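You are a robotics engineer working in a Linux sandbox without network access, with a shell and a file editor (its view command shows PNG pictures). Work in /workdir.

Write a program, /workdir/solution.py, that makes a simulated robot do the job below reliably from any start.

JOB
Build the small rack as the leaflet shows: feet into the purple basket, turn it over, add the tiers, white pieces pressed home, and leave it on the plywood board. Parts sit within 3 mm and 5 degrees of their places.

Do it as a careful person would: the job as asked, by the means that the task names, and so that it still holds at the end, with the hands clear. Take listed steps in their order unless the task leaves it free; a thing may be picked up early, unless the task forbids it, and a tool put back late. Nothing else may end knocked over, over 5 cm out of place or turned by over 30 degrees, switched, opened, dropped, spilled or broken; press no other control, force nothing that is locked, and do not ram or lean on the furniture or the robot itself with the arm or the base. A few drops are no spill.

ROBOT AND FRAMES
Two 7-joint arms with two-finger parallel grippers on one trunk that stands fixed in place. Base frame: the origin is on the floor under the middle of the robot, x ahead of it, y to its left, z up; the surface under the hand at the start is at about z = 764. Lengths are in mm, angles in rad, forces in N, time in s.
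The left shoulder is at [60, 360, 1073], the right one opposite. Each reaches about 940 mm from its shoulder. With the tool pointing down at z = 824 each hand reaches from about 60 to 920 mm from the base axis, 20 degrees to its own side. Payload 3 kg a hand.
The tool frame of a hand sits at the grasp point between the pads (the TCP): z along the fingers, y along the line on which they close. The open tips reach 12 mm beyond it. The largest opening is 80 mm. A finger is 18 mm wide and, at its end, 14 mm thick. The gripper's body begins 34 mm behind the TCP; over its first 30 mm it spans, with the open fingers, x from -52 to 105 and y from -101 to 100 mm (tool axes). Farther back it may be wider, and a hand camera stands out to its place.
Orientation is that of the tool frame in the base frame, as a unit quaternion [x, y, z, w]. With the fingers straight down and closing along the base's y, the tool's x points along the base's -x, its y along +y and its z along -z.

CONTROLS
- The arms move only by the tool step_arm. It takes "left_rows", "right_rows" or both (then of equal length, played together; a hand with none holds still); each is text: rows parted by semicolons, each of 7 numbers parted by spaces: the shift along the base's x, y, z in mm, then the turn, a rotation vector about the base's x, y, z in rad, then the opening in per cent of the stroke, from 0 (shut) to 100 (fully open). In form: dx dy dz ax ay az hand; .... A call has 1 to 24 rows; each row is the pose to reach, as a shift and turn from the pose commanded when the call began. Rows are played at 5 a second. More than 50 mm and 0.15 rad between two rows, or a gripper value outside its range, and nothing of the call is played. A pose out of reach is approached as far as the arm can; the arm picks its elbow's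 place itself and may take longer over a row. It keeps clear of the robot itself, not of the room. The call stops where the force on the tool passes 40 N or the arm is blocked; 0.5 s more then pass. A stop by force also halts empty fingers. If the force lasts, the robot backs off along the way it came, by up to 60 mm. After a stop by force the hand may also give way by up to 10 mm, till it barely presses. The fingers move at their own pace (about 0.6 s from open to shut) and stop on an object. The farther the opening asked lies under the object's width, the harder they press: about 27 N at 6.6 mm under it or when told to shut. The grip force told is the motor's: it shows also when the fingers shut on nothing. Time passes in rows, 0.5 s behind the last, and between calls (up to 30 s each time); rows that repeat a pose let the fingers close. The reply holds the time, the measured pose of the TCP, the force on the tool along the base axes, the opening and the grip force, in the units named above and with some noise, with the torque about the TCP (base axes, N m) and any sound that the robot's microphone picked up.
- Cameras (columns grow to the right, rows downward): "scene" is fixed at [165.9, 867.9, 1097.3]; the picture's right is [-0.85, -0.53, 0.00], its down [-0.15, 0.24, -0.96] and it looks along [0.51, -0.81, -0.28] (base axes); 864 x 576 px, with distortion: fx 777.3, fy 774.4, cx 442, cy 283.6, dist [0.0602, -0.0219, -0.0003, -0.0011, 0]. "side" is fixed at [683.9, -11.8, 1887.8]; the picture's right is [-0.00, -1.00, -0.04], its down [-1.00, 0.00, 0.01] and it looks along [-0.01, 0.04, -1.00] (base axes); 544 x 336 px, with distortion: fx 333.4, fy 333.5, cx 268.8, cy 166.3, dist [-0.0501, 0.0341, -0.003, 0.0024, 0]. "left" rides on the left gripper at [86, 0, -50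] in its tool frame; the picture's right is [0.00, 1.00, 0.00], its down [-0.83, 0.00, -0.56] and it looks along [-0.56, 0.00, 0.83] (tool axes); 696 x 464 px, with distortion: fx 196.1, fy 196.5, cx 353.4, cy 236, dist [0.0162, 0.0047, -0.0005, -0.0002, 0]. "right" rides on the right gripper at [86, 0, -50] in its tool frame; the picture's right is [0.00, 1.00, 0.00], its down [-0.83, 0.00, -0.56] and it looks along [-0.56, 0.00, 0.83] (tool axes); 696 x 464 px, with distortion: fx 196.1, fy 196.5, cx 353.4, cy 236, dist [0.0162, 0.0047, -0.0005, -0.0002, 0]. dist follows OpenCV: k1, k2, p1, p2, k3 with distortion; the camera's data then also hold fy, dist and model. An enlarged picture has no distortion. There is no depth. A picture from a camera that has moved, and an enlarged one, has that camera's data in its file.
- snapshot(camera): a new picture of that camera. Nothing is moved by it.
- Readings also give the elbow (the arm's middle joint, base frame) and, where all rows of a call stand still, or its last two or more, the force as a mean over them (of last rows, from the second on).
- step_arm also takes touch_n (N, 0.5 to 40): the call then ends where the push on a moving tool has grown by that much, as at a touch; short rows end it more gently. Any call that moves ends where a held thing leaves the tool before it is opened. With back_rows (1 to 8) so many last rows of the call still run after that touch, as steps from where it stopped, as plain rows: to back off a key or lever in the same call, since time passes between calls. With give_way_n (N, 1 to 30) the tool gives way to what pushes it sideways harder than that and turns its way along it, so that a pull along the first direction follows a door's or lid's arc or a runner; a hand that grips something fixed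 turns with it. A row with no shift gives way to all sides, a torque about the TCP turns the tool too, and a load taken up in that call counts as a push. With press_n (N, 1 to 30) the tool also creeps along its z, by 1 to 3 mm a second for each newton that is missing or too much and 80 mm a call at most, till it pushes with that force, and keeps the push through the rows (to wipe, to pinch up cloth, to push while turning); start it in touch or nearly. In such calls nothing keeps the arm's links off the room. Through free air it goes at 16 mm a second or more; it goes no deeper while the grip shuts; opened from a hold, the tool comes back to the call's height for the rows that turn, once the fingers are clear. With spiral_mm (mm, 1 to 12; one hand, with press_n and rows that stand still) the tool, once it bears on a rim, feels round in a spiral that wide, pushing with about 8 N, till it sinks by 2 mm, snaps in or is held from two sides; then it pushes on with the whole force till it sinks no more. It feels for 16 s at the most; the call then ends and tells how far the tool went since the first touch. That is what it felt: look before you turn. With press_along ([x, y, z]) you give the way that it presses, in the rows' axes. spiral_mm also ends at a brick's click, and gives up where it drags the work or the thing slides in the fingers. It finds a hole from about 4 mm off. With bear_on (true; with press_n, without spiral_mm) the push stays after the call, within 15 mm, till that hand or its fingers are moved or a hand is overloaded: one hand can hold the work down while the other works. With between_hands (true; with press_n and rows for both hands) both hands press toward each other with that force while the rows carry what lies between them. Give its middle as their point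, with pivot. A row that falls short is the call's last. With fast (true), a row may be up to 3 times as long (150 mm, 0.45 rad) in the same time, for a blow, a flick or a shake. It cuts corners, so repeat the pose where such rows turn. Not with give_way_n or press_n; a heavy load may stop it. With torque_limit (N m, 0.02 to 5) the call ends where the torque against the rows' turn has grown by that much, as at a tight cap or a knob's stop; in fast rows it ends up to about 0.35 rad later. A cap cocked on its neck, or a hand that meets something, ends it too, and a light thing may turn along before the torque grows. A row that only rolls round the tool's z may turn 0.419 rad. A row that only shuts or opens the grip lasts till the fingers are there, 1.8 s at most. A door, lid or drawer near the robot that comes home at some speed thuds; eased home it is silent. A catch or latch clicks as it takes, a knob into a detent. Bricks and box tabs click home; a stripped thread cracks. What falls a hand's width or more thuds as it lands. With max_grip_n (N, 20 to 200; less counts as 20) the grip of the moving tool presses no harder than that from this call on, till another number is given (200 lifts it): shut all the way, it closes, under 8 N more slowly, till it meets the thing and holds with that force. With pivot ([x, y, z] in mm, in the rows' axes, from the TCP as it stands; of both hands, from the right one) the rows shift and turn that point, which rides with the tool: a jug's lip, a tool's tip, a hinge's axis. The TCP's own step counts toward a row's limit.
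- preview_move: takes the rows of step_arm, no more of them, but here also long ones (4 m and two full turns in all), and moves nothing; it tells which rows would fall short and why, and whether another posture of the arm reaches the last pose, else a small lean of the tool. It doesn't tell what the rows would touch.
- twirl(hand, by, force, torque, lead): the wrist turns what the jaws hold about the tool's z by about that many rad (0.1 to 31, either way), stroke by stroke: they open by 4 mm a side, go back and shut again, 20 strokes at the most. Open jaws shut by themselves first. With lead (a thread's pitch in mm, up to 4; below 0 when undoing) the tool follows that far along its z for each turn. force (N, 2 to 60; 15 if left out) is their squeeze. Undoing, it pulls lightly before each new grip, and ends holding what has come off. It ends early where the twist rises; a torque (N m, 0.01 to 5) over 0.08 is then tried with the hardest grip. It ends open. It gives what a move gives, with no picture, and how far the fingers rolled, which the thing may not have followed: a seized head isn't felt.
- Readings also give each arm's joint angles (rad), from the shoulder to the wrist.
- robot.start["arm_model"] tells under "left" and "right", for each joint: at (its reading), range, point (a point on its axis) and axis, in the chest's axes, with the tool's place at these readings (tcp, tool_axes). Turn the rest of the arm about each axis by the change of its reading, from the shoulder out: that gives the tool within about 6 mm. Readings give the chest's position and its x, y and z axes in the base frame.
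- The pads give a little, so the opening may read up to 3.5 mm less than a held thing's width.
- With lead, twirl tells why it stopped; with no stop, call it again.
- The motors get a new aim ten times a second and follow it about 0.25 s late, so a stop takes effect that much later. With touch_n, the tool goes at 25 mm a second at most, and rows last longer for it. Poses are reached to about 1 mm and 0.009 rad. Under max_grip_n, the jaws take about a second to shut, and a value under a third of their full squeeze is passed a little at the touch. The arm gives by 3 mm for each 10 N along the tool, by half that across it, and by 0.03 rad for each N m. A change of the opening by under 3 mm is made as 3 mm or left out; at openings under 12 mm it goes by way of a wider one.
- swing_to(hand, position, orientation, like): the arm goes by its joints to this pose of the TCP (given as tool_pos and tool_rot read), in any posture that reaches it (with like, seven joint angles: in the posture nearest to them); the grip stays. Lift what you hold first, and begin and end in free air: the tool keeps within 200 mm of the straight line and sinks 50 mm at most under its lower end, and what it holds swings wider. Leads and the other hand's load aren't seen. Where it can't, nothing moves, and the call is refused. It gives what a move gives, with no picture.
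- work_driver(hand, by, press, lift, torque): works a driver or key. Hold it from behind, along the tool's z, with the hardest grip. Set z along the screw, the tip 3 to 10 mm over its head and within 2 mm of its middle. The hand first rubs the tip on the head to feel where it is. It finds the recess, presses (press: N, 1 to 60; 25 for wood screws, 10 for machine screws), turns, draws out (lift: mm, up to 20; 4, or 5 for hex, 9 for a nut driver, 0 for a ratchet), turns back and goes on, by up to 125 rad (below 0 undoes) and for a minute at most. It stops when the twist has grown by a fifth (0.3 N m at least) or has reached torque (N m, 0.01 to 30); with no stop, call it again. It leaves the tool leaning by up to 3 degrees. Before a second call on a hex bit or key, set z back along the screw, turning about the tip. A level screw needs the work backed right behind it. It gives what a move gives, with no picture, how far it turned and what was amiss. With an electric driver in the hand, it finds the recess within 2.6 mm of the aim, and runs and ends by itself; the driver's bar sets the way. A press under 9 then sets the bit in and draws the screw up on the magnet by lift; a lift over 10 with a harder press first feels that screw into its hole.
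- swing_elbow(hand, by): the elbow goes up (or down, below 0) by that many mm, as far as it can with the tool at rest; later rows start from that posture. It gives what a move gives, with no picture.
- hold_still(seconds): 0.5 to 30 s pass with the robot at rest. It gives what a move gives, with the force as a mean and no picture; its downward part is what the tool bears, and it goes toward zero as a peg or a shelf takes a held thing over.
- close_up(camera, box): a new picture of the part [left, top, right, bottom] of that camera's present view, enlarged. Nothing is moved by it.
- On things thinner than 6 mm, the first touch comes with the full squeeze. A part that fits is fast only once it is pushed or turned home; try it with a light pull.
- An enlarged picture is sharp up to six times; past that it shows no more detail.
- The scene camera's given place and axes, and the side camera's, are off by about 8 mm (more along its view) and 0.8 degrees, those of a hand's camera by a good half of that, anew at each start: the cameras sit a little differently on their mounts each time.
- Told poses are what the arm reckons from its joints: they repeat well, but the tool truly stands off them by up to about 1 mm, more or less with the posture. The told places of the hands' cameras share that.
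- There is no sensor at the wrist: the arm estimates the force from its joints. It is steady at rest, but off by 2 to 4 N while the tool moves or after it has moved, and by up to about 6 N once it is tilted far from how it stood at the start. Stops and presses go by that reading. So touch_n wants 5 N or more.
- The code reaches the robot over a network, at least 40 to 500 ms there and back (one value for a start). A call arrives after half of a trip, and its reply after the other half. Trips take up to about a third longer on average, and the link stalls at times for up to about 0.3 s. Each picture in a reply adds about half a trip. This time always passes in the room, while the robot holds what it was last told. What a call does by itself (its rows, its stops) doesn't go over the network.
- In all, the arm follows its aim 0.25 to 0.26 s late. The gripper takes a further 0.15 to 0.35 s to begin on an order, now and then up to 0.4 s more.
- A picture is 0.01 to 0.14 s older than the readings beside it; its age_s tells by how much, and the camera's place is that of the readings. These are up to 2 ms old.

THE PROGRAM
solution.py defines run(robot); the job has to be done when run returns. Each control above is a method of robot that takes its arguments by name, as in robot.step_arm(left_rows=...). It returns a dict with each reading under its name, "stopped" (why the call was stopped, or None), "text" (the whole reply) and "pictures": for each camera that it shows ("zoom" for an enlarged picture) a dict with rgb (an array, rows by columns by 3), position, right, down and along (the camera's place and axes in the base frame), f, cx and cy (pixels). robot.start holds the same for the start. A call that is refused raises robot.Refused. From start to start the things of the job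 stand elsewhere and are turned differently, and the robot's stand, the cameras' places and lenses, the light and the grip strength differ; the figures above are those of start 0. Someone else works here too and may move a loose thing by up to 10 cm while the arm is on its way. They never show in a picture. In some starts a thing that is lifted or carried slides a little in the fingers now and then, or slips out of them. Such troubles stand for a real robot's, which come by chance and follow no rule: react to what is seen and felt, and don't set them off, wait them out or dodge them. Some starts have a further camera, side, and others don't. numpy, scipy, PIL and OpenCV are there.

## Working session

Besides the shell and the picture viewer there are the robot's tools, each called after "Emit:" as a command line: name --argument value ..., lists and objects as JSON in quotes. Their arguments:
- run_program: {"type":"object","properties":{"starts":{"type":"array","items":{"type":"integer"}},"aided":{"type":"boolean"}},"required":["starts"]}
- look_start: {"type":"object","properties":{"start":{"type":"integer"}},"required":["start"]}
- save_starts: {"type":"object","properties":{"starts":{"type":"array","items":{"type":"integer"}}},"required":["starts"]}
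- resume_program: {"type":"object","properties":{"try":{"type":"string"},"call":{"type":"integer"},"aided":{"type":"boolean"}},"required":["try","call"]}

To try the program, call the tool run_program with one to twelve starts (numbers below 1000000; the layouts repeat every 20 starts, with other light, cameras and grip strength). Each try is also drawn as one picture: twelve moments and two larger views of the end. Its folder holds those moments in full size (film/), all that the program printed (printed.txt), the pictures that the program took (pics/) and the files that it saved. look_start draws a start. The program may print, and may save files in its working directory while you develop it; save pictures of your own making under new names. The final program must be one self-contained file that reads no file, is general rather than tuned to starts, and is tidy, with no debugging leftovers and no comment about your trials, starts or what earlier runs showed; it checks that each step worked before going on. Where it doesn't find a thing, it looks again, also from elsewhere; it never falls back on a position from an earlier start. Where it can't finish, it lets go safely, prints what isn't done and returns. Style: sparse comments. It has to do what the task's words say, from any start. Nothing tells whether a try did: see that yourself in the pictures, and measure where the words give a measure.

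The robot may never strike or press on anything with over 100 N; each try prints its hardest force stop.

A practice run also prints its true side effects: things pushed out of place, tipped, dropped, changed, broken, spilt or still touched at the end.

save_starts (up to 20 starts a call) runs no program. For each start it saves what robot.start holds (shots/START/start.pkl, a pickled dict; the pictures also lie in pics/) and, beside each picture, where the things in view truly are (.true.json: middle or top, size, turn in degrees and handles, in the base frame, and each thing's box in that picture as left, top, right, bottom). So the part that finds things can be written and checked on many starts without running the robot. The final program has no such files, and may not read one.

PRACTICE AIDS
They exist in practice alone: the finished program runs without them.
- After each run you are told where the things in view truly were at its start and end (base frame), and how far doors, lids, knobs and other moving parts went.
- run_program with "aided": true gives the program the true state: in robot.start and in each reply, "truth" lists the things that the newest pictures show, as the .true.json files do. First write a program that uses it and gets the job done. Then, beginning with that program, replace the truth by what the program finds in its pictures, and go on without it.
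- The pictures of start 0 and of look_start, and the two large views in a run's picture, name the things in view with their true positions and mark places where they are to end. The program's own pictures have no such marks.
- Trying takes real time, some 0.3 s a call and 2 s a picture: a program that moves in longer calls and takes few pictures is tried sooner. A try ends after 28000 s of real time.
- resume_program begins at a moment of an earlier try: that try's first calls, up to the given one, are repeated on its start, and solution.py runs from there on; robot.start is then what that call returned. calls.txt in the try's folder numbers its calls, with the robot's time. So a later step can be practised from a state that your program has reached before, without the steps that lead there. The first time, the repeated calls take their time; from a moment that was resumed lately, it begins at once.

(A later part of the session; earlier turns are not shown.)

```bash
cd /workdir; cat dev/h_build.py
```

```text
# ---------------------------------------------------------------- building the rack

TIER = POST["side"] + BOSS
SEATED = (2, 2, 4, 3, 3, 1)
MOST_ACTIONS, MOST_TROUBLES = 90, 12


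def end_places(z, flipped=False):
    return [shift(end * SOCKET_X, 0, z) @ turn("x", 180 * flipped) @ turn("z", -90) for end in (1, -1)]


# The leaflet's stages: what goes onto the purple basket, and where in that basket's frame.
STAGES = [("foot", end_places(-BOSS, True)), ("side", end_places(0)), ("pink", [shift(z=TIER)]),
          ("side", end_places(TIER)), ("blue", [shift(z=2 * TIER)]), ("handle", end_places(2 * TIER))]
Step = namedtuple("Step", "stage name place")
STEPS = [Step(stage, name, place) for stage, (name, places) in enumerate(STAGES) for place in places]


class Builder(Handler):
    def __init__(self, robot):
        super().__init__(robot)
        self.rack, self.todo = None, list(STEPS)

    def due(self):
        return [step for step in self.todo if step.stage == self.todo[0].stage]

    def choose(self):
        """The step to do next and its part; the parts of a kind are shared out over all their places."""
        steps = [step for step in self.todo if step.name == self.todo[0].name]
        parts, due = self.named(steps[0].name), len(self.due())
        costs = np.zeros((len(steps), len(parts)))
        for j, part in enumerate(parts):
            ways = self.ways_to_take(part)
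            for i, step in enumerate(steps):
                placing = self.placing(part, self.rack.T @ step.place)
                costs[i, j] = min([way.cost + min(placing(way.hand, way.grip)[0], HANDOVER) for way in ways] + [1e4])
                costs[i, j] += 1e4 * (i < due and not ways) - 1e3 * (i < due and part.fallen)
        i, j = min((pair for pair in zip(*linear_sum_assignment(costs)) if pair[0] < due), key=costs.__getitem__)
        LOG("choose", costs.round().tolist(), i, j)
        return steps[i], parts[j]

    def push(self, hand, home, limit):
        """Pushes down towards this tool pose till it snaps home or resists; returns the height that is left."""
        arms = self.arms
        arms.heard, idle = "", arms.force(hand)[2]
        arms.move(hand, shift(z=9) @ home, step=2.5, pushing=True)
        for _ in range(16):
            off, force = arms.tool(hand)[:3, 3] - home[:3, 3], arms.force(hand)[2] - idle
            LOG("  push", off.round(1), arms.force(hand).round(0), arms.heard)
            snapped = "snap" in arms.heard and off[2] < 1 and force > 12
            if snapped or off[2] < -2.5 or force > (limit if off[2] < 8.5 else 10):
                break
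            down = np.clip((limit + 1.5 - force) * 0.55, 1, 4)
            if arms.play(hand, shift(*-0.8 * off[:2], -down) @ arms.aim[hand], step=2, pushing=True):
                break
        arms.play(hand, arms.tool(hand), step=8, pushing=True)
        return off[2]

    def seat(self, thing, place):
        """Sets the held thing into this place on the rack."""
        arms, rack, hand = self.arms, self.rack, thing.hand

        def home():
            return rack.T @ place @ inv(thing.T)

        LOG("SEAT", hand, thing.name, show(home() @ DOWN), arms.stretch(hand, home()), arms.now["t"])
        self.attempt = [(hand, home())]
        self.park(OTHER[hand])
        # A basket hides the rack from the hand's camera unless it is held to one side.
        is_basket = thing.name in COLOURS
        aside = is_basket * 65 * unit(rack.T[:2, 3] - home()[:2, 3])
        below = Body(rack.name, rack.T @ shift(z=max(place[2, 3] - TIER * is_basket, 0)))
        self.travel(hand, shift(*aside, 45 + 8 * is_basket) @ home())
        for far, height in ((True, 17), (False, 14)):
            view = self.look(hand, thing, below)
            self.confirm_held(view, thing)
            if far or not is_basket:
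                self.confirm(view, rack)
            if far and is_basket:
                arms.move(hand, shift(z=48) @ home(), step=25, rest=0)
            arms.move(hand, shift(z=height) @ home(), step=12)
        if not -2.5 < self.push(hand, home(), 10 if is_basket else 32) < (4 if is_basket else 8):
            arms.move(hand, shift(z=30) @ arms.aim[hand], step=10)
            raise Trouble("the %s part did not go into its place" % thing.name)
        self.let_go(thing)

    def misfit(self, part, place):
        """The part's pegs or sockets, and how far each is seen to stand off its place on the rack."""
        rack = self.rack
        whole = Body(rack.name, rack.T, rack.members + [(SHAPES[part.name], place)])
        below = Body(rack.name, rack.T @ shift(z=max(place[2, 3] - TIER * (part.name in COLOURS), 0)))
        views = self.scan(np.vstack([part.corners(), below.corners()]), 200, JOINT_VIEWS)
        locate(views, whole, self.besides(rack, part), grid(x=(8, 1.6), y=(8, 1.6), rz=(4, 2)), ON_BOARD)
        rack.T, part.T = whole.T, whole.T @ place
        locate(views, part, self.things, grid(z=(10, 2), ry=(4, 2), rx=(3, 3)), SEATED)
        tally = fit(views, [part, rack], [SEATED, ON_BOARD], self.things)
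        LOG("misfit", part.name, show(inv(rack.T @ place) @ part.T), match(tally[0]), match(tally[1]), show(rack.T), views[0].name)
        DRAW(views[0], [part, rack], self.things, "misfit")
        part.lost, rack.lost = match(tally[0]) < 0.55, match(tally[1]) < 0.55
        if part.lost or rack.lost:
            raise Trouble("the %s part is not seen in its place" % part.name)
        joints = box(2 * SOCKET_Y, 0) if part.name in POST else box(2 * SOCKET_X, 2 * SOCKET_Y)
        return joints, apply(inv(rack.T @ place) @ part.T, joints) - joints

    def press(self, spot):
        """Presses with shut fingers on this spot, a pose with its x along a rail or rim; returns the height left."""
        arms, relief = self.arms, self.relief(6)
        poses = [spot @ shift(z=12 + 0.1 * tilt) @ attitude(yaw, tilt) for yaw in (0, 180) for tilt in (-20, 0, 20)]
        option = cheapest((self.effort(hand, T, 40, self.clearance(hand, relief, HOUSING_POINTS)) + lean(T @ DOWN), hand, T)
                          for hand in HANDS for T in poses)
        if not option:
            raise Trouble("no hand can press there")
        _, hand, home = option
        LOG("PRESS", hand, show(home @ DOWN))
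        self.park(OTHER[hand])
        arms.opening[hand] = 0
        self.travel(hand, shift(z=25) @ home)
        left = self.push(hand, home, 34)
        arms.move(hand, shift(z=40) @ home, step=15)
        return left

    def secure(self, part, step):
        """Sees that a part in its place is home, pressing it further if need be, and counts it to the rack."""
        tolerance = 1.8
        for last in (False, False, True):
            joints, off = self.misfit(part, step.place)
            heights, aside = off[:, 2], np.linalg.norm(off[:, :2], axis=1).max()
            if heights.max() < tolerance and aside < 2.5:
                break
            missed = heights.max() > PEG - 1 or aside > 5
            if missed or last:
                part.jammed = missed or part.name in COLOURS
                raise Trouble("the %s part is not home" % part.name)
            high, place = joints[heights.argmax(), 0], self.rack.T @ step.place
            if part.name in COLOURS:
                self.press(place @ shift(x=high) @ turn("z", 90))
            elif self.press(place @ shift(0.4 * high * (part.name != "handle"), 0, RAIL[part.name])) < 1:
                tolerance = 3.0
        self.things.remove(part)
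        self.rack.members.append((SHAPES[part.name], step.place))
        self.todo = [other for other in self.todo if other is not step]

    def stands(self):
        T = self.rack.T
        return not self.rack.hand and lean(T) < 3 and abs(T[2, 3] - self.level - STANCE) < 5

    def well_placed(self):
        top = pose(self.rack.T[:3, 3] + 280 * EZ) @ DOWN
        handy = min(self.arms.stretch(hand, top) for hand in HANDS) < REACH - 20
        return self.stands() and handy and self.room(self.rack)(self.rack.T) > 0

    def target(self, thing):
        if thing is self.rack:
            return shift(z=STANCE) @ self.free_spot(thing, HANDS)
        return self.rack.T @ thing.step.place

    def deliver(self, thing):
        """Brings the held thing to its place, or to the other hand where this one can't."""
        hand, target, grip = thing.hand, self.target(thing), thing.grip._replace(T=inv(thing.T))
        effort, way_round = self.placing(thing, target)(hand, grip)
        if effort < np.inf and thing is self.rack:
            self.set_down(thing, target @ way_round)
            self.confirm(self.look(hand, thing), thing)
        elif effort < np.inf:
            self.seat(thing, thing.step.place @ way_round)
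        elif option := self.handover(thing, [Way(0, hand, grip, 0)], target):
            self.hand_over(thing, *option[2:])
        else:
            self.set_aside(thing)

    def advance(self):
        """Does the next thing that the state of the work calls for."""
        rack, self.attempt = self.rack, []
        held = next((thing for thing in self.things if thing.hand), None)
        lost = next((thing for thing in self.things if thing.lost), None)
        placed = [(part, step) for step in self.due() for part in self.named(step.name)
                  if not part.jammed and alike(part.T, rack.T @ step.place, 10, 12)]
        if held and held.lost:
            self.set_aside(held)
        elif lost:
            self.refind(lost)
        elif held:
            self.deliver(held)
        elif placed:
            self.secure(*placed[0])
        elif len(rack.members) == 3 and not self.well_placed():
            self.pick(rack, self.best_way(rack, self.target(rack)))
        elif len(rack.members) > 3 and not self.stands():
            raise Trouble("the rack does not stand")
        else:
            step, part = self.choose()
            part.step = step
            self.pick(part, self.best_way(part, self.target(part)))

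    def build(self):
        self.survey()
        self.rack, troubles, upset = self.named("purple")[0], 0, False
        for _ in range(MOST_ACTIONS):
            if not self.todo or troubles > MOST_TROUBLES:
                break
            try:
                if upset:
                    self.recover()
                upset = False
                self.advance()
            except (Trouble, self.arms.robot.Refused) as trouble:
                print("Trouble: %s" % trouble)
                LOG("TROUBLE", trouble, self.arms.heard)
                troubles, upset = troubles + 1, True

    def wind_up(self):
        """Leaves the hands empty and clear."""
        for _ in range(3):
            try:
                if self.todo:
                    self.recover()
                for thing in self.things:
                    if thing.hand:
                        thing.lost = True
                        self.set_aside(thing)
                for hand in HANDS:
                    self.park(hand)
                return
            except (Trouble, self.arms.robot.Refused) as trouble:
                print("Trouble: %s" % trouble)

    def report(self):
        if self.todo:
            return "Not done, still to be fitted: " + ", ".join(step.name for step in self.todo)
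        corners = apply(inv(self.board) @ self.rack.T, box(2 * SOCKET_X, 2 * SOCKET_Y))
        if not (self.stands() and np.all(np.abs(corners[:, :2]) < np.divide(BOARD, 2))):
            return "Not done: the rack is built, but does not stand on the board."
        return "The rack is built and stands on the board."


def run(robot):
    builder = Builder(robot)
    STATE(builder)
    try:
        builder.build()
    except (Trouble, robot.Refused) as trouble:
        print("Trouble: %s" % trouble)
    builder.wind_up()
    print(builder.report())
    LOG("end", builder.arms.now["t"], round(time.time() - T00))
```

```bash
cd /workdir; cat dev/a_geom.py dev/d_arms.py dev/e_room.py
```

```text
"""Builds the three-tier rack: parts are found by fitting their edges to the hand cameras' pictures."""

from collections import namedtuple
from functools import cache, cached_property
from itertools import product
from operator import itemgetter

import cv2
import numpy as np
from scipy.ndimage import gaussian_filter
from scipy.optimize import least_squares, linear_sum_assignment
from scipy.spatial import ConvexHull, cKDTree
from scipy.spatial.transform import Rotation

# ---------------------------------------------------------------- poses

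EX, EY, EZ = np.eye(3)
first = itemgetter(0)


def pose(p=(0, 0, 0), R=None):
    T = np.eye(4)
    T[:3, 3] = p
    if R is not None:
        T[:3, :3] = R
    return T


def shift(x=0.0, y=0.0, z=0.0):
    return pose((x, y, z))


def turn(axis, degrees):
    i, j = {"x": (1, 2), "y": (2, 0), "z": (0, 1)}[axis]
    T, angle = np.eye(4), np.radians(degrees)
    T[i, i], T[i, j], T[j, i], T[j, j] = np.cos(angle), -np.sin(angle), np.sin(angle), np.cos(angle)
    return T


DOWN, HALF_TURN = turn("y", 180), turn("z", 180)


def attitude(yaw=0.0, tilt=0.0, roll=0.0):
    """The tool pointing down, tilted forward, rolled sideways and turned about the vertical."""
    return turn("z", yaw) @ turn("x", roll) @ turn("y", -tilt) @ DOWN


def inv(T):
    return pose(-T[:3, :3].T @ T[:3, 3], T[:3, :3].T)


def apply(T, points):
    return np.asarray(points, float) @ T[:3, :3].T + T[:3, 3]


def rotvec(T):
    return Rotation.from_matrix(T[:3, :3]).as_rotvec()


def twist(v):
    return pose(v[:3], Rotation.from_rotvec(v[3:]).as_matrix())


def untwist(T):
    return np.r_[T[:3, 3], rotvec(T)]


def unit(v):
    return v / np.maximum(np.linalg.norm(v, axis=-1, keepdims=True), 1e-9)


def heading(T):
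    return np.degrees(np.arctan2(T[1, 0], T[0, 0]))


def lean(T):
    return np.degrees(np.arccos(np.clip(T[2, 2], -1, 1)))


def is_level(T, degrees):
    return abs(lean(T) - 90) > 90 - degrees


def levelled(T):
    return pose(T[:3, 3]) @ turn("z", heading(T)) @ turn("x", 180 * (T[2, 2] < 0))


def apart(A, B):
    cosine = ((A[:3, :3] * B[:3, :3]).sum() - 1) / 2
    return np.linalg.norm(A[:3, 3] - B[:3, 3]), np.degrees(np.arccos(np.clip(cosine, -1, 1)))


def alike(A, B, distance, angle):
    """Whether two poses of a part differ by less than this, a half turn aside."""
    return any(np.less(apart(T, B), (distance, angle)).all() for T in (A, A @ HALF_TURN))


def blend(A, B, share):
    R = Rotation.from_rotvec(share * rotvec(B @ inv(A))).as_matrix() @ A[:3, :3]
    return pose(A[:3, 3] + share * (B[:3, 3] - A[:3, 3]), R)


def subdivide(start, path, step, swing):
    rows = []
    for A, B in zip([start] + path, path):
        distance, angle = apart(A, B)
        count = max(1, int(np.ceil(distance / step)), int(np.ceil(angle / swing)))
        rows += [blend(A, B, (k + 1) / count) for k in range(count)]
    return rows


def lattice(*spans, pitch=20.0):
    axes = [np.linspace(low, high, int(np.ceil((high - low) / pitch)) + 1) for low, high in spans]
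    return np.stack(np.meshgrid(*axes), -1).reshape(-1, 3)


def box(length, width, T=np.eye(4)):
    return apply(T, [(i * length / 2, j * width / 2, 0) for i in (-1, 1) for j in (-1, 1)])


# ---------------------------------------------------------------- arms and cameras

HANDS = ("left", "right")
SIDE = {"left": 1, "right": -1}
OTHER = {"left": "right", "right": "left"}
UPPER_ARM, FOREARM, WRIST_OFFSET, TOOL_LENGTH, REACH = 326.0, 393.0, 88.0, 207.0, 703.0
PLAIN_POSTURE = [0.0, -0.7, 0.0, 2.3, 0.0, 1.4, 0.0]
SHORT = "fell short"


class Trouble(Exception):
    pass


class Arms:
    def __init__(self, robot):
        self.robot = robot
        self.now = dict(robot.start)
        self.aim = self.tools()
        self.opening = {hand: self.gap(hand) for hand in HANDS}
        self.gripping = set()
        self.heard = ""
        chest = np.array(self.now["chest position"])
        self.shoulder = {hand: chest + robot.start["arm_model"][hand]["point"][0] for hand in HANDS}
        self.lenses = {name: Lens(picture, self.tool(name) if name in HANDS else None)
                       for name, picture in robot.start["pictures"].items()}

    def tool(self, hand):
        return pose(self.now[hand + "_tool_pos"], Rotation.from_quat(self.now[hand + "_tool_rot"]).as_matrix())

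    def tools(self):
        return {hand: self.tool(hand) for hand in HANDS}

    def gap(self, hand):
        return self.now[hand + "_finger_gap"]

    def force(self, hand):
        return np.array(self.now[hand + "_contact_force"])

    def wrist(self, hand, T):
        hub = T[:3, 3] - TOOL_LENGTH * T[:3, 2]
        back = self.shoulder[hand] - hub
        return hub + WRIST_OFFSET * unit(back - (back @ T[:3, 2]) * T[:3, 2])

    def stretch(self, hand, T):
        return np.linalg.norm(self.wrist(hand, T) - self.shoulder[hand])

    def forearm(self, hand, T):
        """Where wrist and elbow are for this tool pose, with the elbow up."""
        wrist = self.wrist(hand, T)
        span = min(np.linalg.norm(self.shoulder[hand] - wrist), UPPER_ARM + FOREARM - 1)
        along = unit(self.shoulder[hand] - wrist)
        ahead = (span ** 2 + FOREARM ** 2 - UPPER_ARM ** 2) / (2 * span)
        return wrist, wrist + ahead * along + np.sqrt(max(FOREARM ** 2 - ahead ** 2, 0)) * unit(EZ - along[2] * along)

    def wrist_angles(self, hand, T):
        """Rough roll, bend and twist of the wrist at this tool pose, in degrees."""
        wrist, elbow = self.forearm(hand, T)
        away = wrist - self.shoulder[hand]
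        pitch = min(np.degrees(np.arcsin(np.clip((elbow[2] - wrist[2]) / FOREARM, -1, 1))) + 12, 50)
        R = turn("y", -90 - pitch) @ turn("z", -np.degrees(np.arctan2(away[1], away[0]))) @ T
        return np.degrees([np.arctan2(R[1, 2], R[0, 2]), np.arccos(np.clip(R[2, 2], -1, 1)),
                           -SIDE[hand] * np.arctan2(R[2, 1], -R[2, 0])])

    def strain(self, hand, T):
        """How awkward this tool pose is for the arm; infinite where it can't be taken."""
        stretch, (roll, bend, twisted) = self.stretch(hand, T), self.wrist_angles(hand, T)
        if not (230 < stretch < REACH and abs(roll) < 130 and bend < 150 and -165 < twisted < 105):
            return np.inf
        return (stretch / 20 + max(0.0, stretch - 660) ** 2 / 50 + max(0.0, 340 - stretch) ** 2 / 400
                + (twisted / 30) ** 2 + (roll / 45) ** 2 + max(0.0, 25 - bend) / 2)

    def note(self, reply):
        self.now.update({key: value for key, value in reply.items() if key != "pictures"})
        self.heard += " ".join(line for line in reply["text"].split("\n") if line.startswith("heard"))
        return reply

    def row(self, hand, T):
        offset = np.r_[T[:3, 3] - self.aim[hand][:3, 3], rotvec(T @ inv(self.aim[hand]))]
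        return "%.2f %.2f %.2f %.5f %.5f %.5f %.1f" % (*offset, np.clip(self.opening[hand] / 0.8, 0, 100))

    def play(self, hand, *path, step=45.0, swing=8.0, rest=1, pushing=False, **options):
        """Moves the hand along the path; returns why the move was stopped, or None."""
        rows = subdivide(self.aim[hand], list(path), step, swing) + [path[-1]] * rest
        size = int(np.ceil(len(rows) / np.ceil(len(rows) / 21)))
        for k in range(0, len(rows), size):
            text = ";".join(self.row(hand, T) for T in rows[k:k + size])
            stopped = self.note(self.robot.step_arm(**{hand + "_rows": text}, **options))["stopped"]
            self.aim[hand] = rows[k:k + size][-1]
            TRACE(self, hand)
            if not (stopped or pushing or np.less(apart(self.aim[hand], self.tool(hand)), (4, 2)).all()):
                stopped = "the %s arm %s" % (hand, SHORT)
            if stopped:
                self.aim[hand] = self.tool(hand)
            self.check_grips()
            if stopped:
                return stopped
        return None

    def move(self, hand, *path, **options):
        stopped = self.play(hand, *path, **options)
        if stopped:
            raise Trouble(stopped)

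    def check_grips(self):
        for hand in HANDS:
            if hand in self.gripping and self.gap(hand) < 1.5:
                self.gripping.remove(hand)
                raise Trouble("the %s hand holds nothing" % hand)

    def pause(self):
        """Waits for things to settle, and notes which hands still hold something."""
        self.note(self.robot.hold_still(seconds=1.5))
        self.aim = self.tools()
        self.gripping = {hand for hand in self.gripping if self.gap(hand) > 1.5}

    def jaws(self, hand, opening):
        self.gripping.discard(hand)
        self.opening[hand] = opening
        self.play(hand, self.aim[hand], pushing=True, rest=2)

    def grip(self, hand):
        self.jaws(hand, 0)
        self.gripping.add(hand)
        self.check_grips()

    def raise_elbow(self, hand):
        self.note(self.robot.swing_elbow(hand=hand, by=200))
        self.aim[hand] = self.tool(hand)

    def contortion(self, hand):
        """How far the two joints that turn the upper arm have wandered from their middle."""
        return np.abs(self.now[hand + "_joint angles"][:3:2]).max()

    def relax(self, hand):
        """Brings the arm into its plain posture, with the tool where it is."""
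        place = {"position": list(self.now[hand + "_tool_pos"]), "orientation": list(self.now[hand + "_tool_rot"])}
        self.note(self.robot.swing_to(hand=hand, like=PLAIN_POSTURE, **place))
        self.aim[hand] = self.tool(hand)

    def view_of(self, camera, picture):
        return View(picture, self.lenses[camera], self.tools(), {hand: self.gap(hand) for hand in HANDS})

    def snapshot(self, camera):
        return self.view_of(camera, self.robot.snapshot(camera=camera)["pictures"][camera])

    def close_up(self, hand, points, most=4.0):
        """An enlarged picture that takes in these points, as far as the hand's camera sees them."""
        lens = self.lenses[hand]
        uv = np.clip(pixels(lens.picture, apply(inv(self.tool(hand) @ lens.mount @ lens.fix), points)), 0, lens.size)
        part = 1.15 * ((uv.max(0) - uv.min(0)) / lens.size).max()
        if part > 0.9:
            return self.snapshot(hand)
        half = lens.size / 2 * max(part, 1 / most)
        middle = np.clip((uv.max(0) + uv.min(0)) / 2, half, lens.size - half)
        frame = [round(float(v), 1) for v in np.r_[middle - half, middle + half]]
        return self.view_of(hand, self.robot.close_up(camera=hand, box=frame)["pictures"]["zoom"])

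    def viewpoint(self, hand, target, distance, facing):
        """Tool pose of this attitude whose camera looks straight at the target."""
        camera = facing @ self.lenses[hand].mount
        return pose(np.asarray(target) - distance * camera[:3, 2] - camera[:3, 3]) @ facing


# ---------------------------------------------------------------- keeping clear

HEADROOM = 20.0
HOUSING = [((-32, 32), (-102, 102), (-110, -34)), ((-56, -32), (-20, 20), (-85, -46)),
           ((74, 113), (-20, 20), (-84, -49)), ((32, 74), (-6, 6), (-98, -70)), ((-50, 50), (-50, 50), (-270, -110))]
HOUSING_POINTS = np.vstack([lattice(*spans, pitch=22) for spans in HOUSING])
ARM_GIRTH = 65 * unit(lattice(*[(-1, 1)] * 3, pitch=1))


def finger_boxes(opening):
    return [((-half, half), sorted((j * opening / 2, j * (opening / 2 + thick))), zs)
            for j in (-1, 1) for half, thick, zs in ((9, 14, (-10, 12)), (10, 21, (-22, -10)), (11, 28, (-34, -22)))]


def hand_points(opening):
    return np.vstack([HOUSING_POINTS] + [lattice(*spans, pitch=10) for spans in finger_boxes(opening)])


def in_the_way(points, opening, finger_margin, housing_margin):
    """Whether the hand meets any of these points, given in its frame, as it comes in along its fingers."""
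    x, y, z = points[(points[:, 2] < 12 + finger_margin) & (np.abs(points[:, :2]).max(1) < 125)].T
    for boxes, margin in ((finger_boxes(opening), finger_margin), (HOUSING, housing_margin)):
        for xs, ys, zs in boxes:
            if ((x > xs[0] - margin) & (x < xs[1] + margin) & (y > ys[0] - margin) & (y < ys[1] + margin)
                    & (z < zs[1] + margin)).any():
                return True
    return False


def roof(need):
    """The lowest concave curve over these values, and the indices of its corners."""
    hull = [0]
    for k in range(1, len(need)):
        while len(hull) > 1 and ((need[hull[-1]] - need[hull[-2]]) * (k - hull[-2])
                                 <= (need[k] - need[hull[-2]]) * (hull[-1] - hull[-2])):
            hull.pop()
        hull.append(k)
    return np.interp(np.arange(len(need)), hull, need[hull]), hull


class Relief:
    """Heights of what stands on the table."""

    chart = Chart((600, 0), (600, 1100), 4.0)

    def __init__(self, ground, bodies, margin):
        heights = np.zeros(self.chart.shape, np.float32)
        for hull in sorted((h for body in bodies for h in body.hulls()), key=lambda h: h[:, 2].max()):
            self.chart.fill(heights, hull, float(hull[:, 2].max()))
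        size = 2 * int(np.ceil(margin / self.chart.cell)) + 1
        self.heights = cv2.dilate(np.maximum(heights, np.float32(ground)),
                                  cv2.getStructuringElement(cv2.MORPH_ELLIPSE, (size, size)))

    def clearance(self, points):
        cells = np.clip(np.round(self.chart.cells(points)), 0, np.subtract(self.chart.shape[::-1], 1)).astype(int)
        return (points[:, 2] - self.heights[cells[:, 1], cells[:, 0]]).min()

    @classmethod
    def ground(cls, board, pieces=()):
        """The board with the pieces' stands; it rises behind and beside the board, where other things may be."""
        outside, stands = np.ones(cls.chart.shape, np.uint8), np.zeros(cls.chart.shape, np.float32)
        framed = np.add(BOARD, 30)
        cls.chart.fill(outside, np.vstack([box(*framed, board), box(*framed, shift(x=-800) @ board)]), 0)
        for piece in pieces:
            cls.chart.fill(stands, box(142, 44, piece.T), piece.T[2, 3])
        slope = np.minimum(1.4 * cls.chart.cell * cv2.distanceTransform(outside, cv2.DIST_L2, 3), 280)
        return np.maximum(board[2, 3] + slope, cv2.morphologyEx(stands, cv2.MORPH_CLOSE, np.ones((9, 9), np.uint8)))


def route(start, goal, clearance):
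    """Waypoints that go up, over whatever lies between, and straight down to the goal."""
    poses = [start] + subdivide(start, [goal], 12.0, 4.0)
    lift, corners = roof(np.array([max(0.0, HEADROOM - clearance(T)) for T in poses]))
    path = [shift(z=lift[k]) @ poses[k] for k in corners]
    return path[0 if lift[0] else 1:] + ([goal] if lift[-1] else [])
```

```bash
cd /workdir; cat dev/f_bench.py dev/dbg.py dev/inject.py
```

```text
# ---------------------------------------------------------------- knowing where things are

TABLE = 764.0
BOARD_THICKNESS, STAND_HEIGHT = 8.0, 12.0
PIECES = {"foot": 2, "side": 4, "handle": 2}
STANDING, ON_BOARD, RESTING = (4, 3, 1.5, 1, 0.5, 2), (4, 4, 1, 0.3, 0.3, 2), (5, 5, 6, 1, 1, 2)
GRIPPED = (4, 1.5, 4, 5, 5, 2)
# Views as yaw and tilt of the tool; for calibration also its roll, the distance and a shift sideways.
SEARCH_VIEWS, JOINT_VIEWS = [(-60, -5), (0, -25), (0, 8), (60, -5)], [(-50, 5), (50, 5)]
CALIBRATION_VIEWS = [(0, -10, 0, 330, 0), (0, -5, 0, 200, 0), (0, 12, 0, 250, -90), (55, -5, 0, 230, 0),
                     (15, -25, 20, 230, 0), (-15, -25, -20, 230, 0), (-55, -5, 0, 230, 0), (0, 0, 0, 240, 110)]


def align_lens(lens, views, sightings):
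    """Sets the lens's mount so that the poses found in single views agree; returns the common pose."""
    marks = lattice((-90, 90), (-60, 60), (-40, 0), pitch=180)
    seen = [apply(inv(view.T) @ T, marks) for view, T in zip(views, sightings)]

    def misses(v):
        world = apply(sightings[0] @ twist(v[:6]), marks)
        errors = [apply(view.told @ twist(v[6:]), points) - world for view, points in zip(views, seen)]
        return np.r_[np.ravel(errors), v[6:] / np.r_[4, 4, 4, 0.008, 0.008, 0.008]]

    v = least_squares(misses, np.zeros(12), loss="soft_l1", x_scale=np.tile([1, 1, 1, 0.005, 0.005, 0.005], 2)).x
    lens.fix = twist(v[6:])
    return sightings[0] @ twist(v[:6])


class Bench:
    """What stands on the board, and how the hands get about and look at it."""

    def __init__(self, robot):
        self.arms = Arms(robot)
        self.board, self.level, self.ground = None, TABLE + BOARD_THICKNESS, TABLE + 200
        self.things = []
        self.rng = np.random.default_rng(0)

    def named(self, name):
        return [thing for thing in self.things if thing.name == name]

    def besides(self, *things):
        return [thing for thing in self.things if thing not in things and not thing.lost]

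    def load(self, hand):
        return next((thing for thing in self.things if thing.hand == hand), None)

    def nearest_hand(self, point):
        free = [hand for hand in HANDS if not self.load(hand)]
        return min(free, key=lambda hand: np.linalg.norm(self.arms.shoulder[hand] - point))

    def relief(self, margin, *skipped):
        return Relief(self.ground, [thing for thing in self.besides(*skipped) if not thing.hand], margin)

    def airspace(self):
        """The relief to travel over: wider and higher while something may lie anywhere."""
        loose = [thing for thing in self.things if not thing.hand]
        if not any(thing.lost for thing in loose):
            return Relief(self.ground, loose, 16)
        relief = Relief(self.ground, loose, 90)
        relief.heights += 80
        return relief

    def clearance(self, hand, relief, points=None):
        """Function that tells how high the arm and its load pass over the relief at a tool pose."""
        if points is None:
            points, load = hand_points(max(self.arms.gap(hand), self.arms.opening[hand])), self.load(hand)
            if load:
                points = np.vstack([points, apply(load.T, lattice(*load.bounds().T))])

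        def height(T):
            forearm = np.linspace(*self.arms.forearm(hand, T), 8)[:, None] + ARM_GIRTH
            return relief.clearance(np.vstack([apply(T, points), forearm.reshape(-1, 3)]))
        return height

    def travel(self, hand, goal):
        arms, clearance, stops = self.arms, self.clearance(hand, self.airspace()), [goal]
        if any(arms.strain(hand, T) == np.inf for T in subdivide(arms.aim[hand], [goal], 80, 20)[:-1]):
            unwound = pose((arms.aim[hand] + goal)[:3, 3] / 2) @ DOWN
            stops.insert(0, shift(z=max(0.0, HEADROOM - clearance(unwound))) @ unwound)
            LOG("  unwound", hand)
        for stop in stops:
            stopped = arms.play(hand, *route(arms.aim[hand], stop, clearance))
            if stopped and SHORT in stopped:
                LOG("  short", hand)
                arms.raise_elbow(hand)
                stopped = arms.play(hand, *route(arms.aim[hand], stop, clearance))
            if stopped:
                raise Trouble(stopped)

    def parking(self, hand):
        middle = 0 if self.board is None else self.board[1, 3]
        return shift(380, 0.5 * middle + SIDE[hand] * 450, self.level + 400) @ DOWN

    def parked(self, hand):
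        return apart(self.arms.aim[hand], self.parking(hand))[0] < 15

    def park(self, hand):
        if not self.parked(hand):
            self.travel(hand, self.parking(hand))
            if self.arms.contortion(hand) > 1.2:
                self.arms.relax(hand)
            else:
                self.arms.raise_elbow(hand)

    def peer(self, hand, target, distance, facing, aside=0.0):
        """Takes the hand's camera as near to this view of the target as reach and room allow."""
        T = self.arms.viewpoint(hand, target, distance, facing) @ shift(y=aside)
        clearance = self.clearance(hand, self.airspace())
        back = -(facing @ self.arms.lenses[hand].mount)[:3, 2]
        for _ in range(80):
            if clearance(T) < HEADROOM:
                T = pose(8 * (back + EZ)) @ T
            elif self.arms.stretch(hand, T) > REACH - 30:
                T = shift(*15 * unit(self.arms.shoulder[hand][:2] - T[:2, 3])) @ T
            else:
                break
        self.travel(hand, T)

    def look(self, hand, *bodies):
        return self.arms.close_up(hand, np.vstack([body.corners(self.arms.tools()) for body in bodies]))

    def scan(self, points, distance, facings):
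        """Pictures of these points from several sides."""
        middle, views = (points.min(0) + points.max(0)) / 2, []
        hand = self.nearest_hand(middle)
        self.park(OTHER[hand])
        self.arms.opening[hand] = 80
        for yaw, tilt in facings:
            self.peer(hand, middle + 0.1 * distance * EZ, distance, attitude(yaw + self.rng.uniform(-8, 8), tilt))
            views.append(self.arms.close_up(hand, points))
        return views

    def rests(self):
        return [shift(z=self.level + TUB), shift(z=self.level) @ turn("x", 180)]

    def overview(self):
        """Finds the board, and the baskets roughly; the hands look from elsewhere while that fails."""
        arms = self.arms
        views = {name: arms.view_of(name, picture) for name, picture in arms.robot.start["pictures"].items()}
        for spot in ((600, 200), (500, 400), (700, 150), (450, 170), None):
            own = [views[hand] for hand in HANDS]
            for purple, _ in find_basket(list(views.values()), "purple", (600, 0), (400, 800), self.rests())[:1]:
                board, clearness = find_board(own, purple[:3, 3], self.level)
                guesses = [find_basket(own, colour, board[:3, 3], (330, 580), self.rests()) for colour in COLOURS]
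                LOG("overview", show(board), clearness, [[round(float(q[1]), 2) for q in g] for g in guesses])
                if clearness > 0.5 and all(found and found[0][1] > 0.58 for found in guesses):
                    self.things = [Body(colour, found[0][0]) for colour, found in zip(COLOURS, guesses)]
                    self.board, self.ground = board, np.maximum(Relief.ground(board), self.level + 100)
                    return
            if spot is None:
                raise Trouble("the board with its three baskets was not found")
            for hand in HANDS:
                self.peer(hand, (spot[0], SIDE[hand] * spot[1], TABLE), 400, attitude(tilt=-10))
            views = {name: arms.snapshot(name) for name in views}

    def spot_basket(self, views, basket, near, reach):
        """The match and pose of a basket that rests on the board near this point, upright or not."""
        trials = [(0.0, basket.T)]
        for rest in self.rests():
            for T, _ in find_basket(views, basket.name, near, reach, [rest])[:1]:
                trial = Body(basket.name, T, basket.members)
                offsets = grid(x=(8, 2), y=(8, 2), z=(8, 4), rz=(4, 2))
                trials.append((locate(views, trial, [], offsets, RESTING, 1.5), trial.T))
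        LOG("spot", basket.name, [(round(float(s), 2), show(T)) for s, T in trials[1:]])
        return max(trials, key=first)

    def calibrate(self, hand):
        """Measures how the hand's camera sits on its mount from views of a basket; returns the board's height."""
        lens, views, sightings = self.arms.lenses[hand], [], []
        basket = min(self.things, key=lambda thing: np.linalg.norm(thing.T[:2, 3] - self.arms.shoulder[hand][:2]))
        for yaw, tilt, roll, distance, aside in CALIBRATION_VIEWS * 3:
            self.peer(hand, basket.corners().mean(0), distance, attitude(yaw, tilt, roll), aside)
            view, trial = self.look(hand, basket), Body(basket.name, basket.T)
            share = locate([view], trial, [], grid(x=(12, 2), y=(12, 2), z=(9, 3), rz=(3, 1.5)), RESTING, 1.5)
            LOG("calibrate", hand, show(trial.T), share)
            if share < 0.65:
                views, sightings = [], []
                basket.T = self.spot_basket([self.arms.snapshot(hand)], basket, basket.middle(), 150)[1]
                continue
            views.append(view)
            sightings.append(trial.T)
            basket.T = sightings[0]
            if len(views) == len(CALIBRATION_VIEWS):
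                basket.T = levelled(align_lens(lens, views, sightings))
                share = match(fit(views, [basket], [(5, 5, 5, 0.05, 0.05, 2)], [], [lens], (2.5, 1.5, 1, 1)))
                LOG("calibrated", hand, show(basket.T), share, (untwist(lens.fix) * np.r_[1, 1, 1, 1e3, 1e3, 1e3]).round(1))
                if share > 0.68:
                    return basket.corners()[:, 2].min()
                views, sightings = [], []
        raise Trouble("the %s camera could not be set right" % hand)

    def sweep(self, hand, yaw):
        """Pictures of this hand's half of the board."""
        spots = apply(self.board, [(x, 0, 0) for x in (-380, -240, -100, 100, 240, 380)])
        part, views = lattice((-170, 170), (-170, 170), (0, 100), pitch=400), []
        for spot in sorted(spots, key=lambda spot: -SIDE[hand] * spot[1])[:3]:
            self.peer(hand, spot, 330, attitude(yaw, -15))
            views.append(self.arms.close_up(hand, apply(pose(spot, self.board[:3, :3]), part)))
        return views

    def spot_pieces(self, views):
        """Finds the white pieces that stand in the stands."""
        self.things, guesses = [thing for thing in self.things if thing.name in COLOURS], []
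        for T in find_standing(views, self.board, self.level + STAND_HEIGHT):
            trials, offsets = [Body(kind, T) for kind in POST], grid(x=(30, 2), y=(1.5, 1.5), rz=(3, 1.5))
            shares = [locate(views, trial, self.things, offsets, STANDING, 1.5, 2) for trial in trials]
            LOG("piece", show(T), np.round(shares, 2))
            if max(shares) > 0.55:
                guesses.append(trials[np.argmax(shares)])
        shares = {piece: match(fit(views, [piece], [STANDING], self.things + guesses)) for piece in guesses}
        LOG("pieces", [(piece.name, round(float(share), 2)) for piece, share in shares.items()])
        for piece in sorted(guesses, key=shares.get, reverse=True):
            if shares[piece] > 0.65 and len(self.named(piece.name)) < PIECES[piece.name]:
                self.things.append(piece)

    def survey(self):
        self.overview()
        views, levels = [], []
        for hand in HANDS:
            self.park(OTHER[hand])
            levels.append(self.calibrate(hand))
            views += self.sweep(hand, 0)
        self.level = self.board[2, 3] = np.mean(levels)
        for yaw in (25, -25, 10, None):
            for basket in self.things[:3]:
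                share, basket.T = self.spot_basket(views, basket, basket.middle(), 150)
                basket.lost = share < 0.6
            self.spot_pieces(views)
            if all(len(self.named(kind)) == count for kind, count in PIECES.items()):
                break
            if yaw is None:
                raise Trouble("not all white pieces were found")
            views = []
            for hand in HANDS:
                self.park(OTHER[hand])
                views += self.sweep(hand, yaw)
        self.board = find_board(views, self.board[:3, 3], self.level)[0]
        self.ground = Relief.ground(self.board, self.things[3:])
        LOG("board", show(self.board))

    def confirm(self, view, thing):
        """Refines the pose of a thing that should be where it was last seen."""
        before, spread = thing.T, FREE if thing.fallen else STANDING if thing.name in POST else ON_BOARD
        offsets = scatter(3000, 2.5, 2.5) if thing.fallen else grid(x=(8, 1.3), y=(8, 1.3), rz=(4, 1.3))
        share = locate([view], thing, self.things, offsets, spread)
        LOG("confirm", thing.name, show(thing.T), share, view.name)
        DRAW(view, [thing], self.things, thing.name)
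        if share < 0.6:
            thing.T, thing.lost = before, True
            raise Trouble("the %s part is not where it was" % thing.name)

    def confirm_held(self, view, thing):
        """Measures how the thing sits in the fingers."""
        members = [(shape, thing.T @ place) for shape, place in thing.members]

        def tried(start, offsets, blur, count):
            trial = Body(thing.name, start, members)
            trial.hand = thing.hand
            return locate([view], trial, self.besides(thing), offsets, GRIPPED, blur, count), trial.T

        fine = grid(x=(4, 1.3), y=(1.5, 1.5), z=(4, 2), rx=(8, 1.6), ry=(4, 2))
        trials = [tried(np.eye(4), fine, 1.2, 3)]
        if trials[0][0] < 0.8:
            coarse = grid(x=(10, 2), z=(16, 2), rx=(6, 6), ry=(15, 2.5))
            trials += [tried(shift(x=x) @ turn("y", angle), coarse, 2.0, 1)
                       for x in range(-60, 61, 20) for angle in (-25, 0, 25)]
            trials += [tried(T, fine, 1.2, 3) for _, T in sorted(trials[1:], key=first)[-2:]]
        share, slide = max(trials, key=lambda trial: trial[0] + 0.03 * (trial is trials[0]))
        LOG("held", thing.name, show(slide), np.round([t[0] for t in trials[:1]] + sorted(t[0] for t in trials[1:])[-3:], 2), view.name)
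        if share < (0.5 if alike(slide, np.eye(4), 6, 8) else 0.62):
            thing.lost = True
            raise Trouble("the %s part was not made out in the hand" % thing.name)
        thing.T = slide @ thing.T
        DRAW(view, [thing], self.things, "held")

    def review(self, views):
        """Notes where baskets in these pictures have been nudged to."""
        for basket in self.besides():
            if basket.name in COLOURS and not (basket.hand or basket.fallen):
                before = basket.T
                share = locate(views, basket, self.things, grid(x=(24, 3), y=(24, 3), rz=(12, 3)), ON_BOARD, 2.0)
                LOG("review", basket.name, show(basket.T), share)
                basket.T = basket.T if share > 0.72 else before

    def sight(self, thing, near, distance, reach, hints):
        """The match and pose of the thing in new pictures of the space around this point."""
        spans = (-reach, reach), (-reach, reach), (self.level, 2 * near[2] - self.level)
        views = self.scan(lattice(*spans, pitch=500) + near * [1, 1, 0], distance, SEARCH_VIEWS)
        if not hints:
            self.review(views)
        trials = [self.spot_basket(views, thing, near, reach) if thing.name in COLOURS else (0.0, thing.T)]
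        if trials[0][0] < 0.8:
            trials.append(find_anyhow(views, thing, self.besides(thing), self.board, near, reach, hints))
        share, T = max(trials, key=first)
        LOG("sight", thing.name, show(T), share, views[0].name)
        DRAW(views[2], [Body(thing.name, T, thing.members)], self.besides(thing), "sight")
        return share, T

    def refind(self, thing):
        """Looks for a lost thing around its last place, and then all over the board."""
        last = np.r_[thing.middle()[:2], self.level + 40]
        spots = apply(self.board, [(x, 0, 40) for x in (-300, 0, 300)])
        for near in [last] + sorted(spots, key=lambda spot: np.linalg.norm(spot - last)):
            share, T = self.sight(thing, near, 330, 210, [])
            if share > 0.35:
                share, T = self.sight(thing, apply(T, thing.bounds().mean(0)), 210, 100, [T])
            if share > (0.62 if thing.name in POST else 0.72):
                thing.lost, thing.fallen = False, thing.name in POST or not is_level(T, 3)
                thing.T = T if thing.fallen else levelled(T)
                return
        raise Trouble("the %s part was not found again" % thing.name)


def overlay(view,bodies,others=(),scale=1.5):
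    im=cv2.resize(view.picture['rgb'][...,::-1],None,fx=scale,fy=scale,interpolation=cv2.INTER_CUBIC)
    for b in bodies:
        pts,n,cs=view.visible_edges(b,list(bodies)+list(others))
        if len(pts)==0: continue
        uv=view.project(apply(b.world(view.tools),pts)); pl,st=view.contrast(uv,n,3)
        ok=((np.abs(pl)<1.3)&(st>0.15)).any(1)&view.coloured(uv,cs)
        for a,g in zip(uv,ok): cv2.circle(im,tuple(int(v) for v in ((a+.5)*scale-.5)*16),int(13*scale),(0,255,0) if g else (0,0,255),-1,cv2.LINE_AA,4)
    return im
def show(T):
    e=Rotation.from_matrix(T[:3,:3]).as_euler('ZYX',degrees=True)
    return '[%.1f %.1f %.1f | %.1f %.1f %.1f]'%(*T[:3,3],*e)
import pickle,time,os,warnings
warnings.filterwarnings('ignore',message='Gimbal')
NV=[0]; T00=time.time(); LOGF=[]; KEPT={}; BUILDER=[]; LAST=[None]
def LOG(*a):
    if not LOGF: LOGF.append(open('log.txt','w',buffering=1))
    print(*[round(float(x),2) if isinstance(x,(float,np.floating)) else x for x in a],file=LOGF[0])
_note=Arms.note
def note(s,r):
    LAST[0]=r; return _note(s,r)
Arms.note=note
def TRACE(a,h):
    r=LAST[0]
    extra=[l for l in r['text'].split('\n') if l and not l.startswith(('left_','right_','chest','t:','left joints','right joints'))]
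    e=a.tool(h)[:3,3]-a.aim[h][:3,3]; an=np.degrees(rotvec(a.tool(h)@inv(a.aim[h])))
    LOG('      #%d t%.0f %s p%s e%s a%s F%s gap%.1f st%.0f w%s q%s'%(a.robot._n-1,r['t'],h[0],np.round(r[h+'_tool_pos']),e.round(1),an.round(1),np.round(r[h+'_contact_force']),r[h+'_finger_gap'],a.stretch(h,a.tool(h)),a.wrist_angles(h,a.tool(h)).round(),np.round(np.degrees(r[h+'_joint angles']))),'EXTRA %s'%extra if extra else '')
_view_of=Arms.view_of
def view_of(s,cam,pic):
    v=_view_of(s,cam,pic)
    NV[0]+=1; v.name='v%03d_%s'%(NV[0],cam)
    things=[(b.name,b.T,b.hand,[([k for k in SHAPES if SHAPES[k] is q][0],p) for q,p in b.members],b.lost) for b in BUILDER[0].things] if BUILDER else []
    pickle.dump(dict(picture=v.picture,tools=v.tools,gaps={h:s.gap(h) for h in HANDS},cam=cam,fix=v.lens.fix,gains=v.lens.gains,things=things,board=BUILDER[0].board if BUILDER else None,truth=(LAST[0] or {}).get('truth')),open(v.name+'.pkl','wb'))
    return v
Arms.view_of=view_of
def DRAW(v,bodies,others=(),tag=''):
    cv2.imwrite(v.name+'_'+tag+'.jpg',overlay(v,bodies,others,1.25))
def STATE(b): BUILDER[:]=[b]
np.set_printoptions(suppress=True,linewidth=200)
# development only: provokes drops and off-centre grips to exercise the recovery
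MOST_TROUBLES=9; MOST_ACTIONS=120
PLAN=dict(drop=0.4,slide=0.05,most=4,kinds=None)
INJ=dict(rng=None,armed=None,n=0)
_pick0=Builder.pick; _close0=Builder.close_in; _travel0=Builder.travel
def pick(s,t,w):
    if INJ['rng'] is None: INJ['rng']=np.random.default_rng(int(abs(s.arms.robot.start['pictures']['scene']['position'][0])*1000)+SALT)
    r=INJ['rng'].random(); INJ['armed']=None; INJ['slide']=None
    if INJ['n']<PLAN['most'] and not t.fallen and not getattr(t,'hit',0) and (PLAN['kinds'] is None or t.name in PLAN['kinds']):
        if r<PLAN['drop']: INJ['armed']=(t,INJ['rng'].uniform(0.1,0.9)); t.hit=1; INJ['n']+=1
        elif r<PLAN['drop']+PLAN['slide']:
            g=INJ['rng']; INJ['slide']=shift(x=g.choice([-1,1])*g.uniform(8,40 if t.name in ('pink','blue') else 20),z=-g.uniform(0,3)); t.hit=1
    INJ['thing']=t
    _pick0(s,t,w)
    if INJ['slide'] is not None: t.T=INJ['slide']@t.T; LOG('INJECT slide',t.name,show(INJ['slide']))
    INJ['slide']=None
def close_in(s,h,T):
    _close0(s,h,T if INJ.get('slide') is None else T@INJ['slide'])
def travel(s,h,goal):
    if INJ['armed'] and INJ['armed'][0].hand==h:
        t,share=INJ['armed']; INJ['armed']=None; a=s.arms
        rows=subdivide(a.aim[h],route(a.aim[h],goal,s.clearance(h,s.airspace())),45,8); k=int(share*len(rows)); rows=(rows+rows[-1:]*2)[:min(k+3,22)]
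        def txt(rows,op): return ";".join("%.2f %.2f %.2f %.5f %.5f %.5f %.1f"%(*(T[:3,3]-a.aim[h][:3,3]),*rotvec(T@inv(a.aim[h])),o) for T,o in zip(rows,op))
        wide=(t.grip.width+(34 if t.name in COLOURS else 16))/0.8
        a.note(a.robot.step_arm(**{h+'_rows':txt(rows,[0 if i<len(rows)-3 else wide for i in range(len(rows))])})); a.aim[h]=a.tool(h)
        LOG('INJECT drop',t.name,show(a.tool(h)@t.T))
        a.note(a.robot.step_arm(**{h+'_rows':txt([a.aim[h]]*3,[0]*3)}))
        a.check_grips(); LOG('INJECT still held',a.gap(h))
    _travel0(s,h,goal)
Builder.pick=pick; Builder.close_in=close_in; Builder.travel=travel
SALT=1
```

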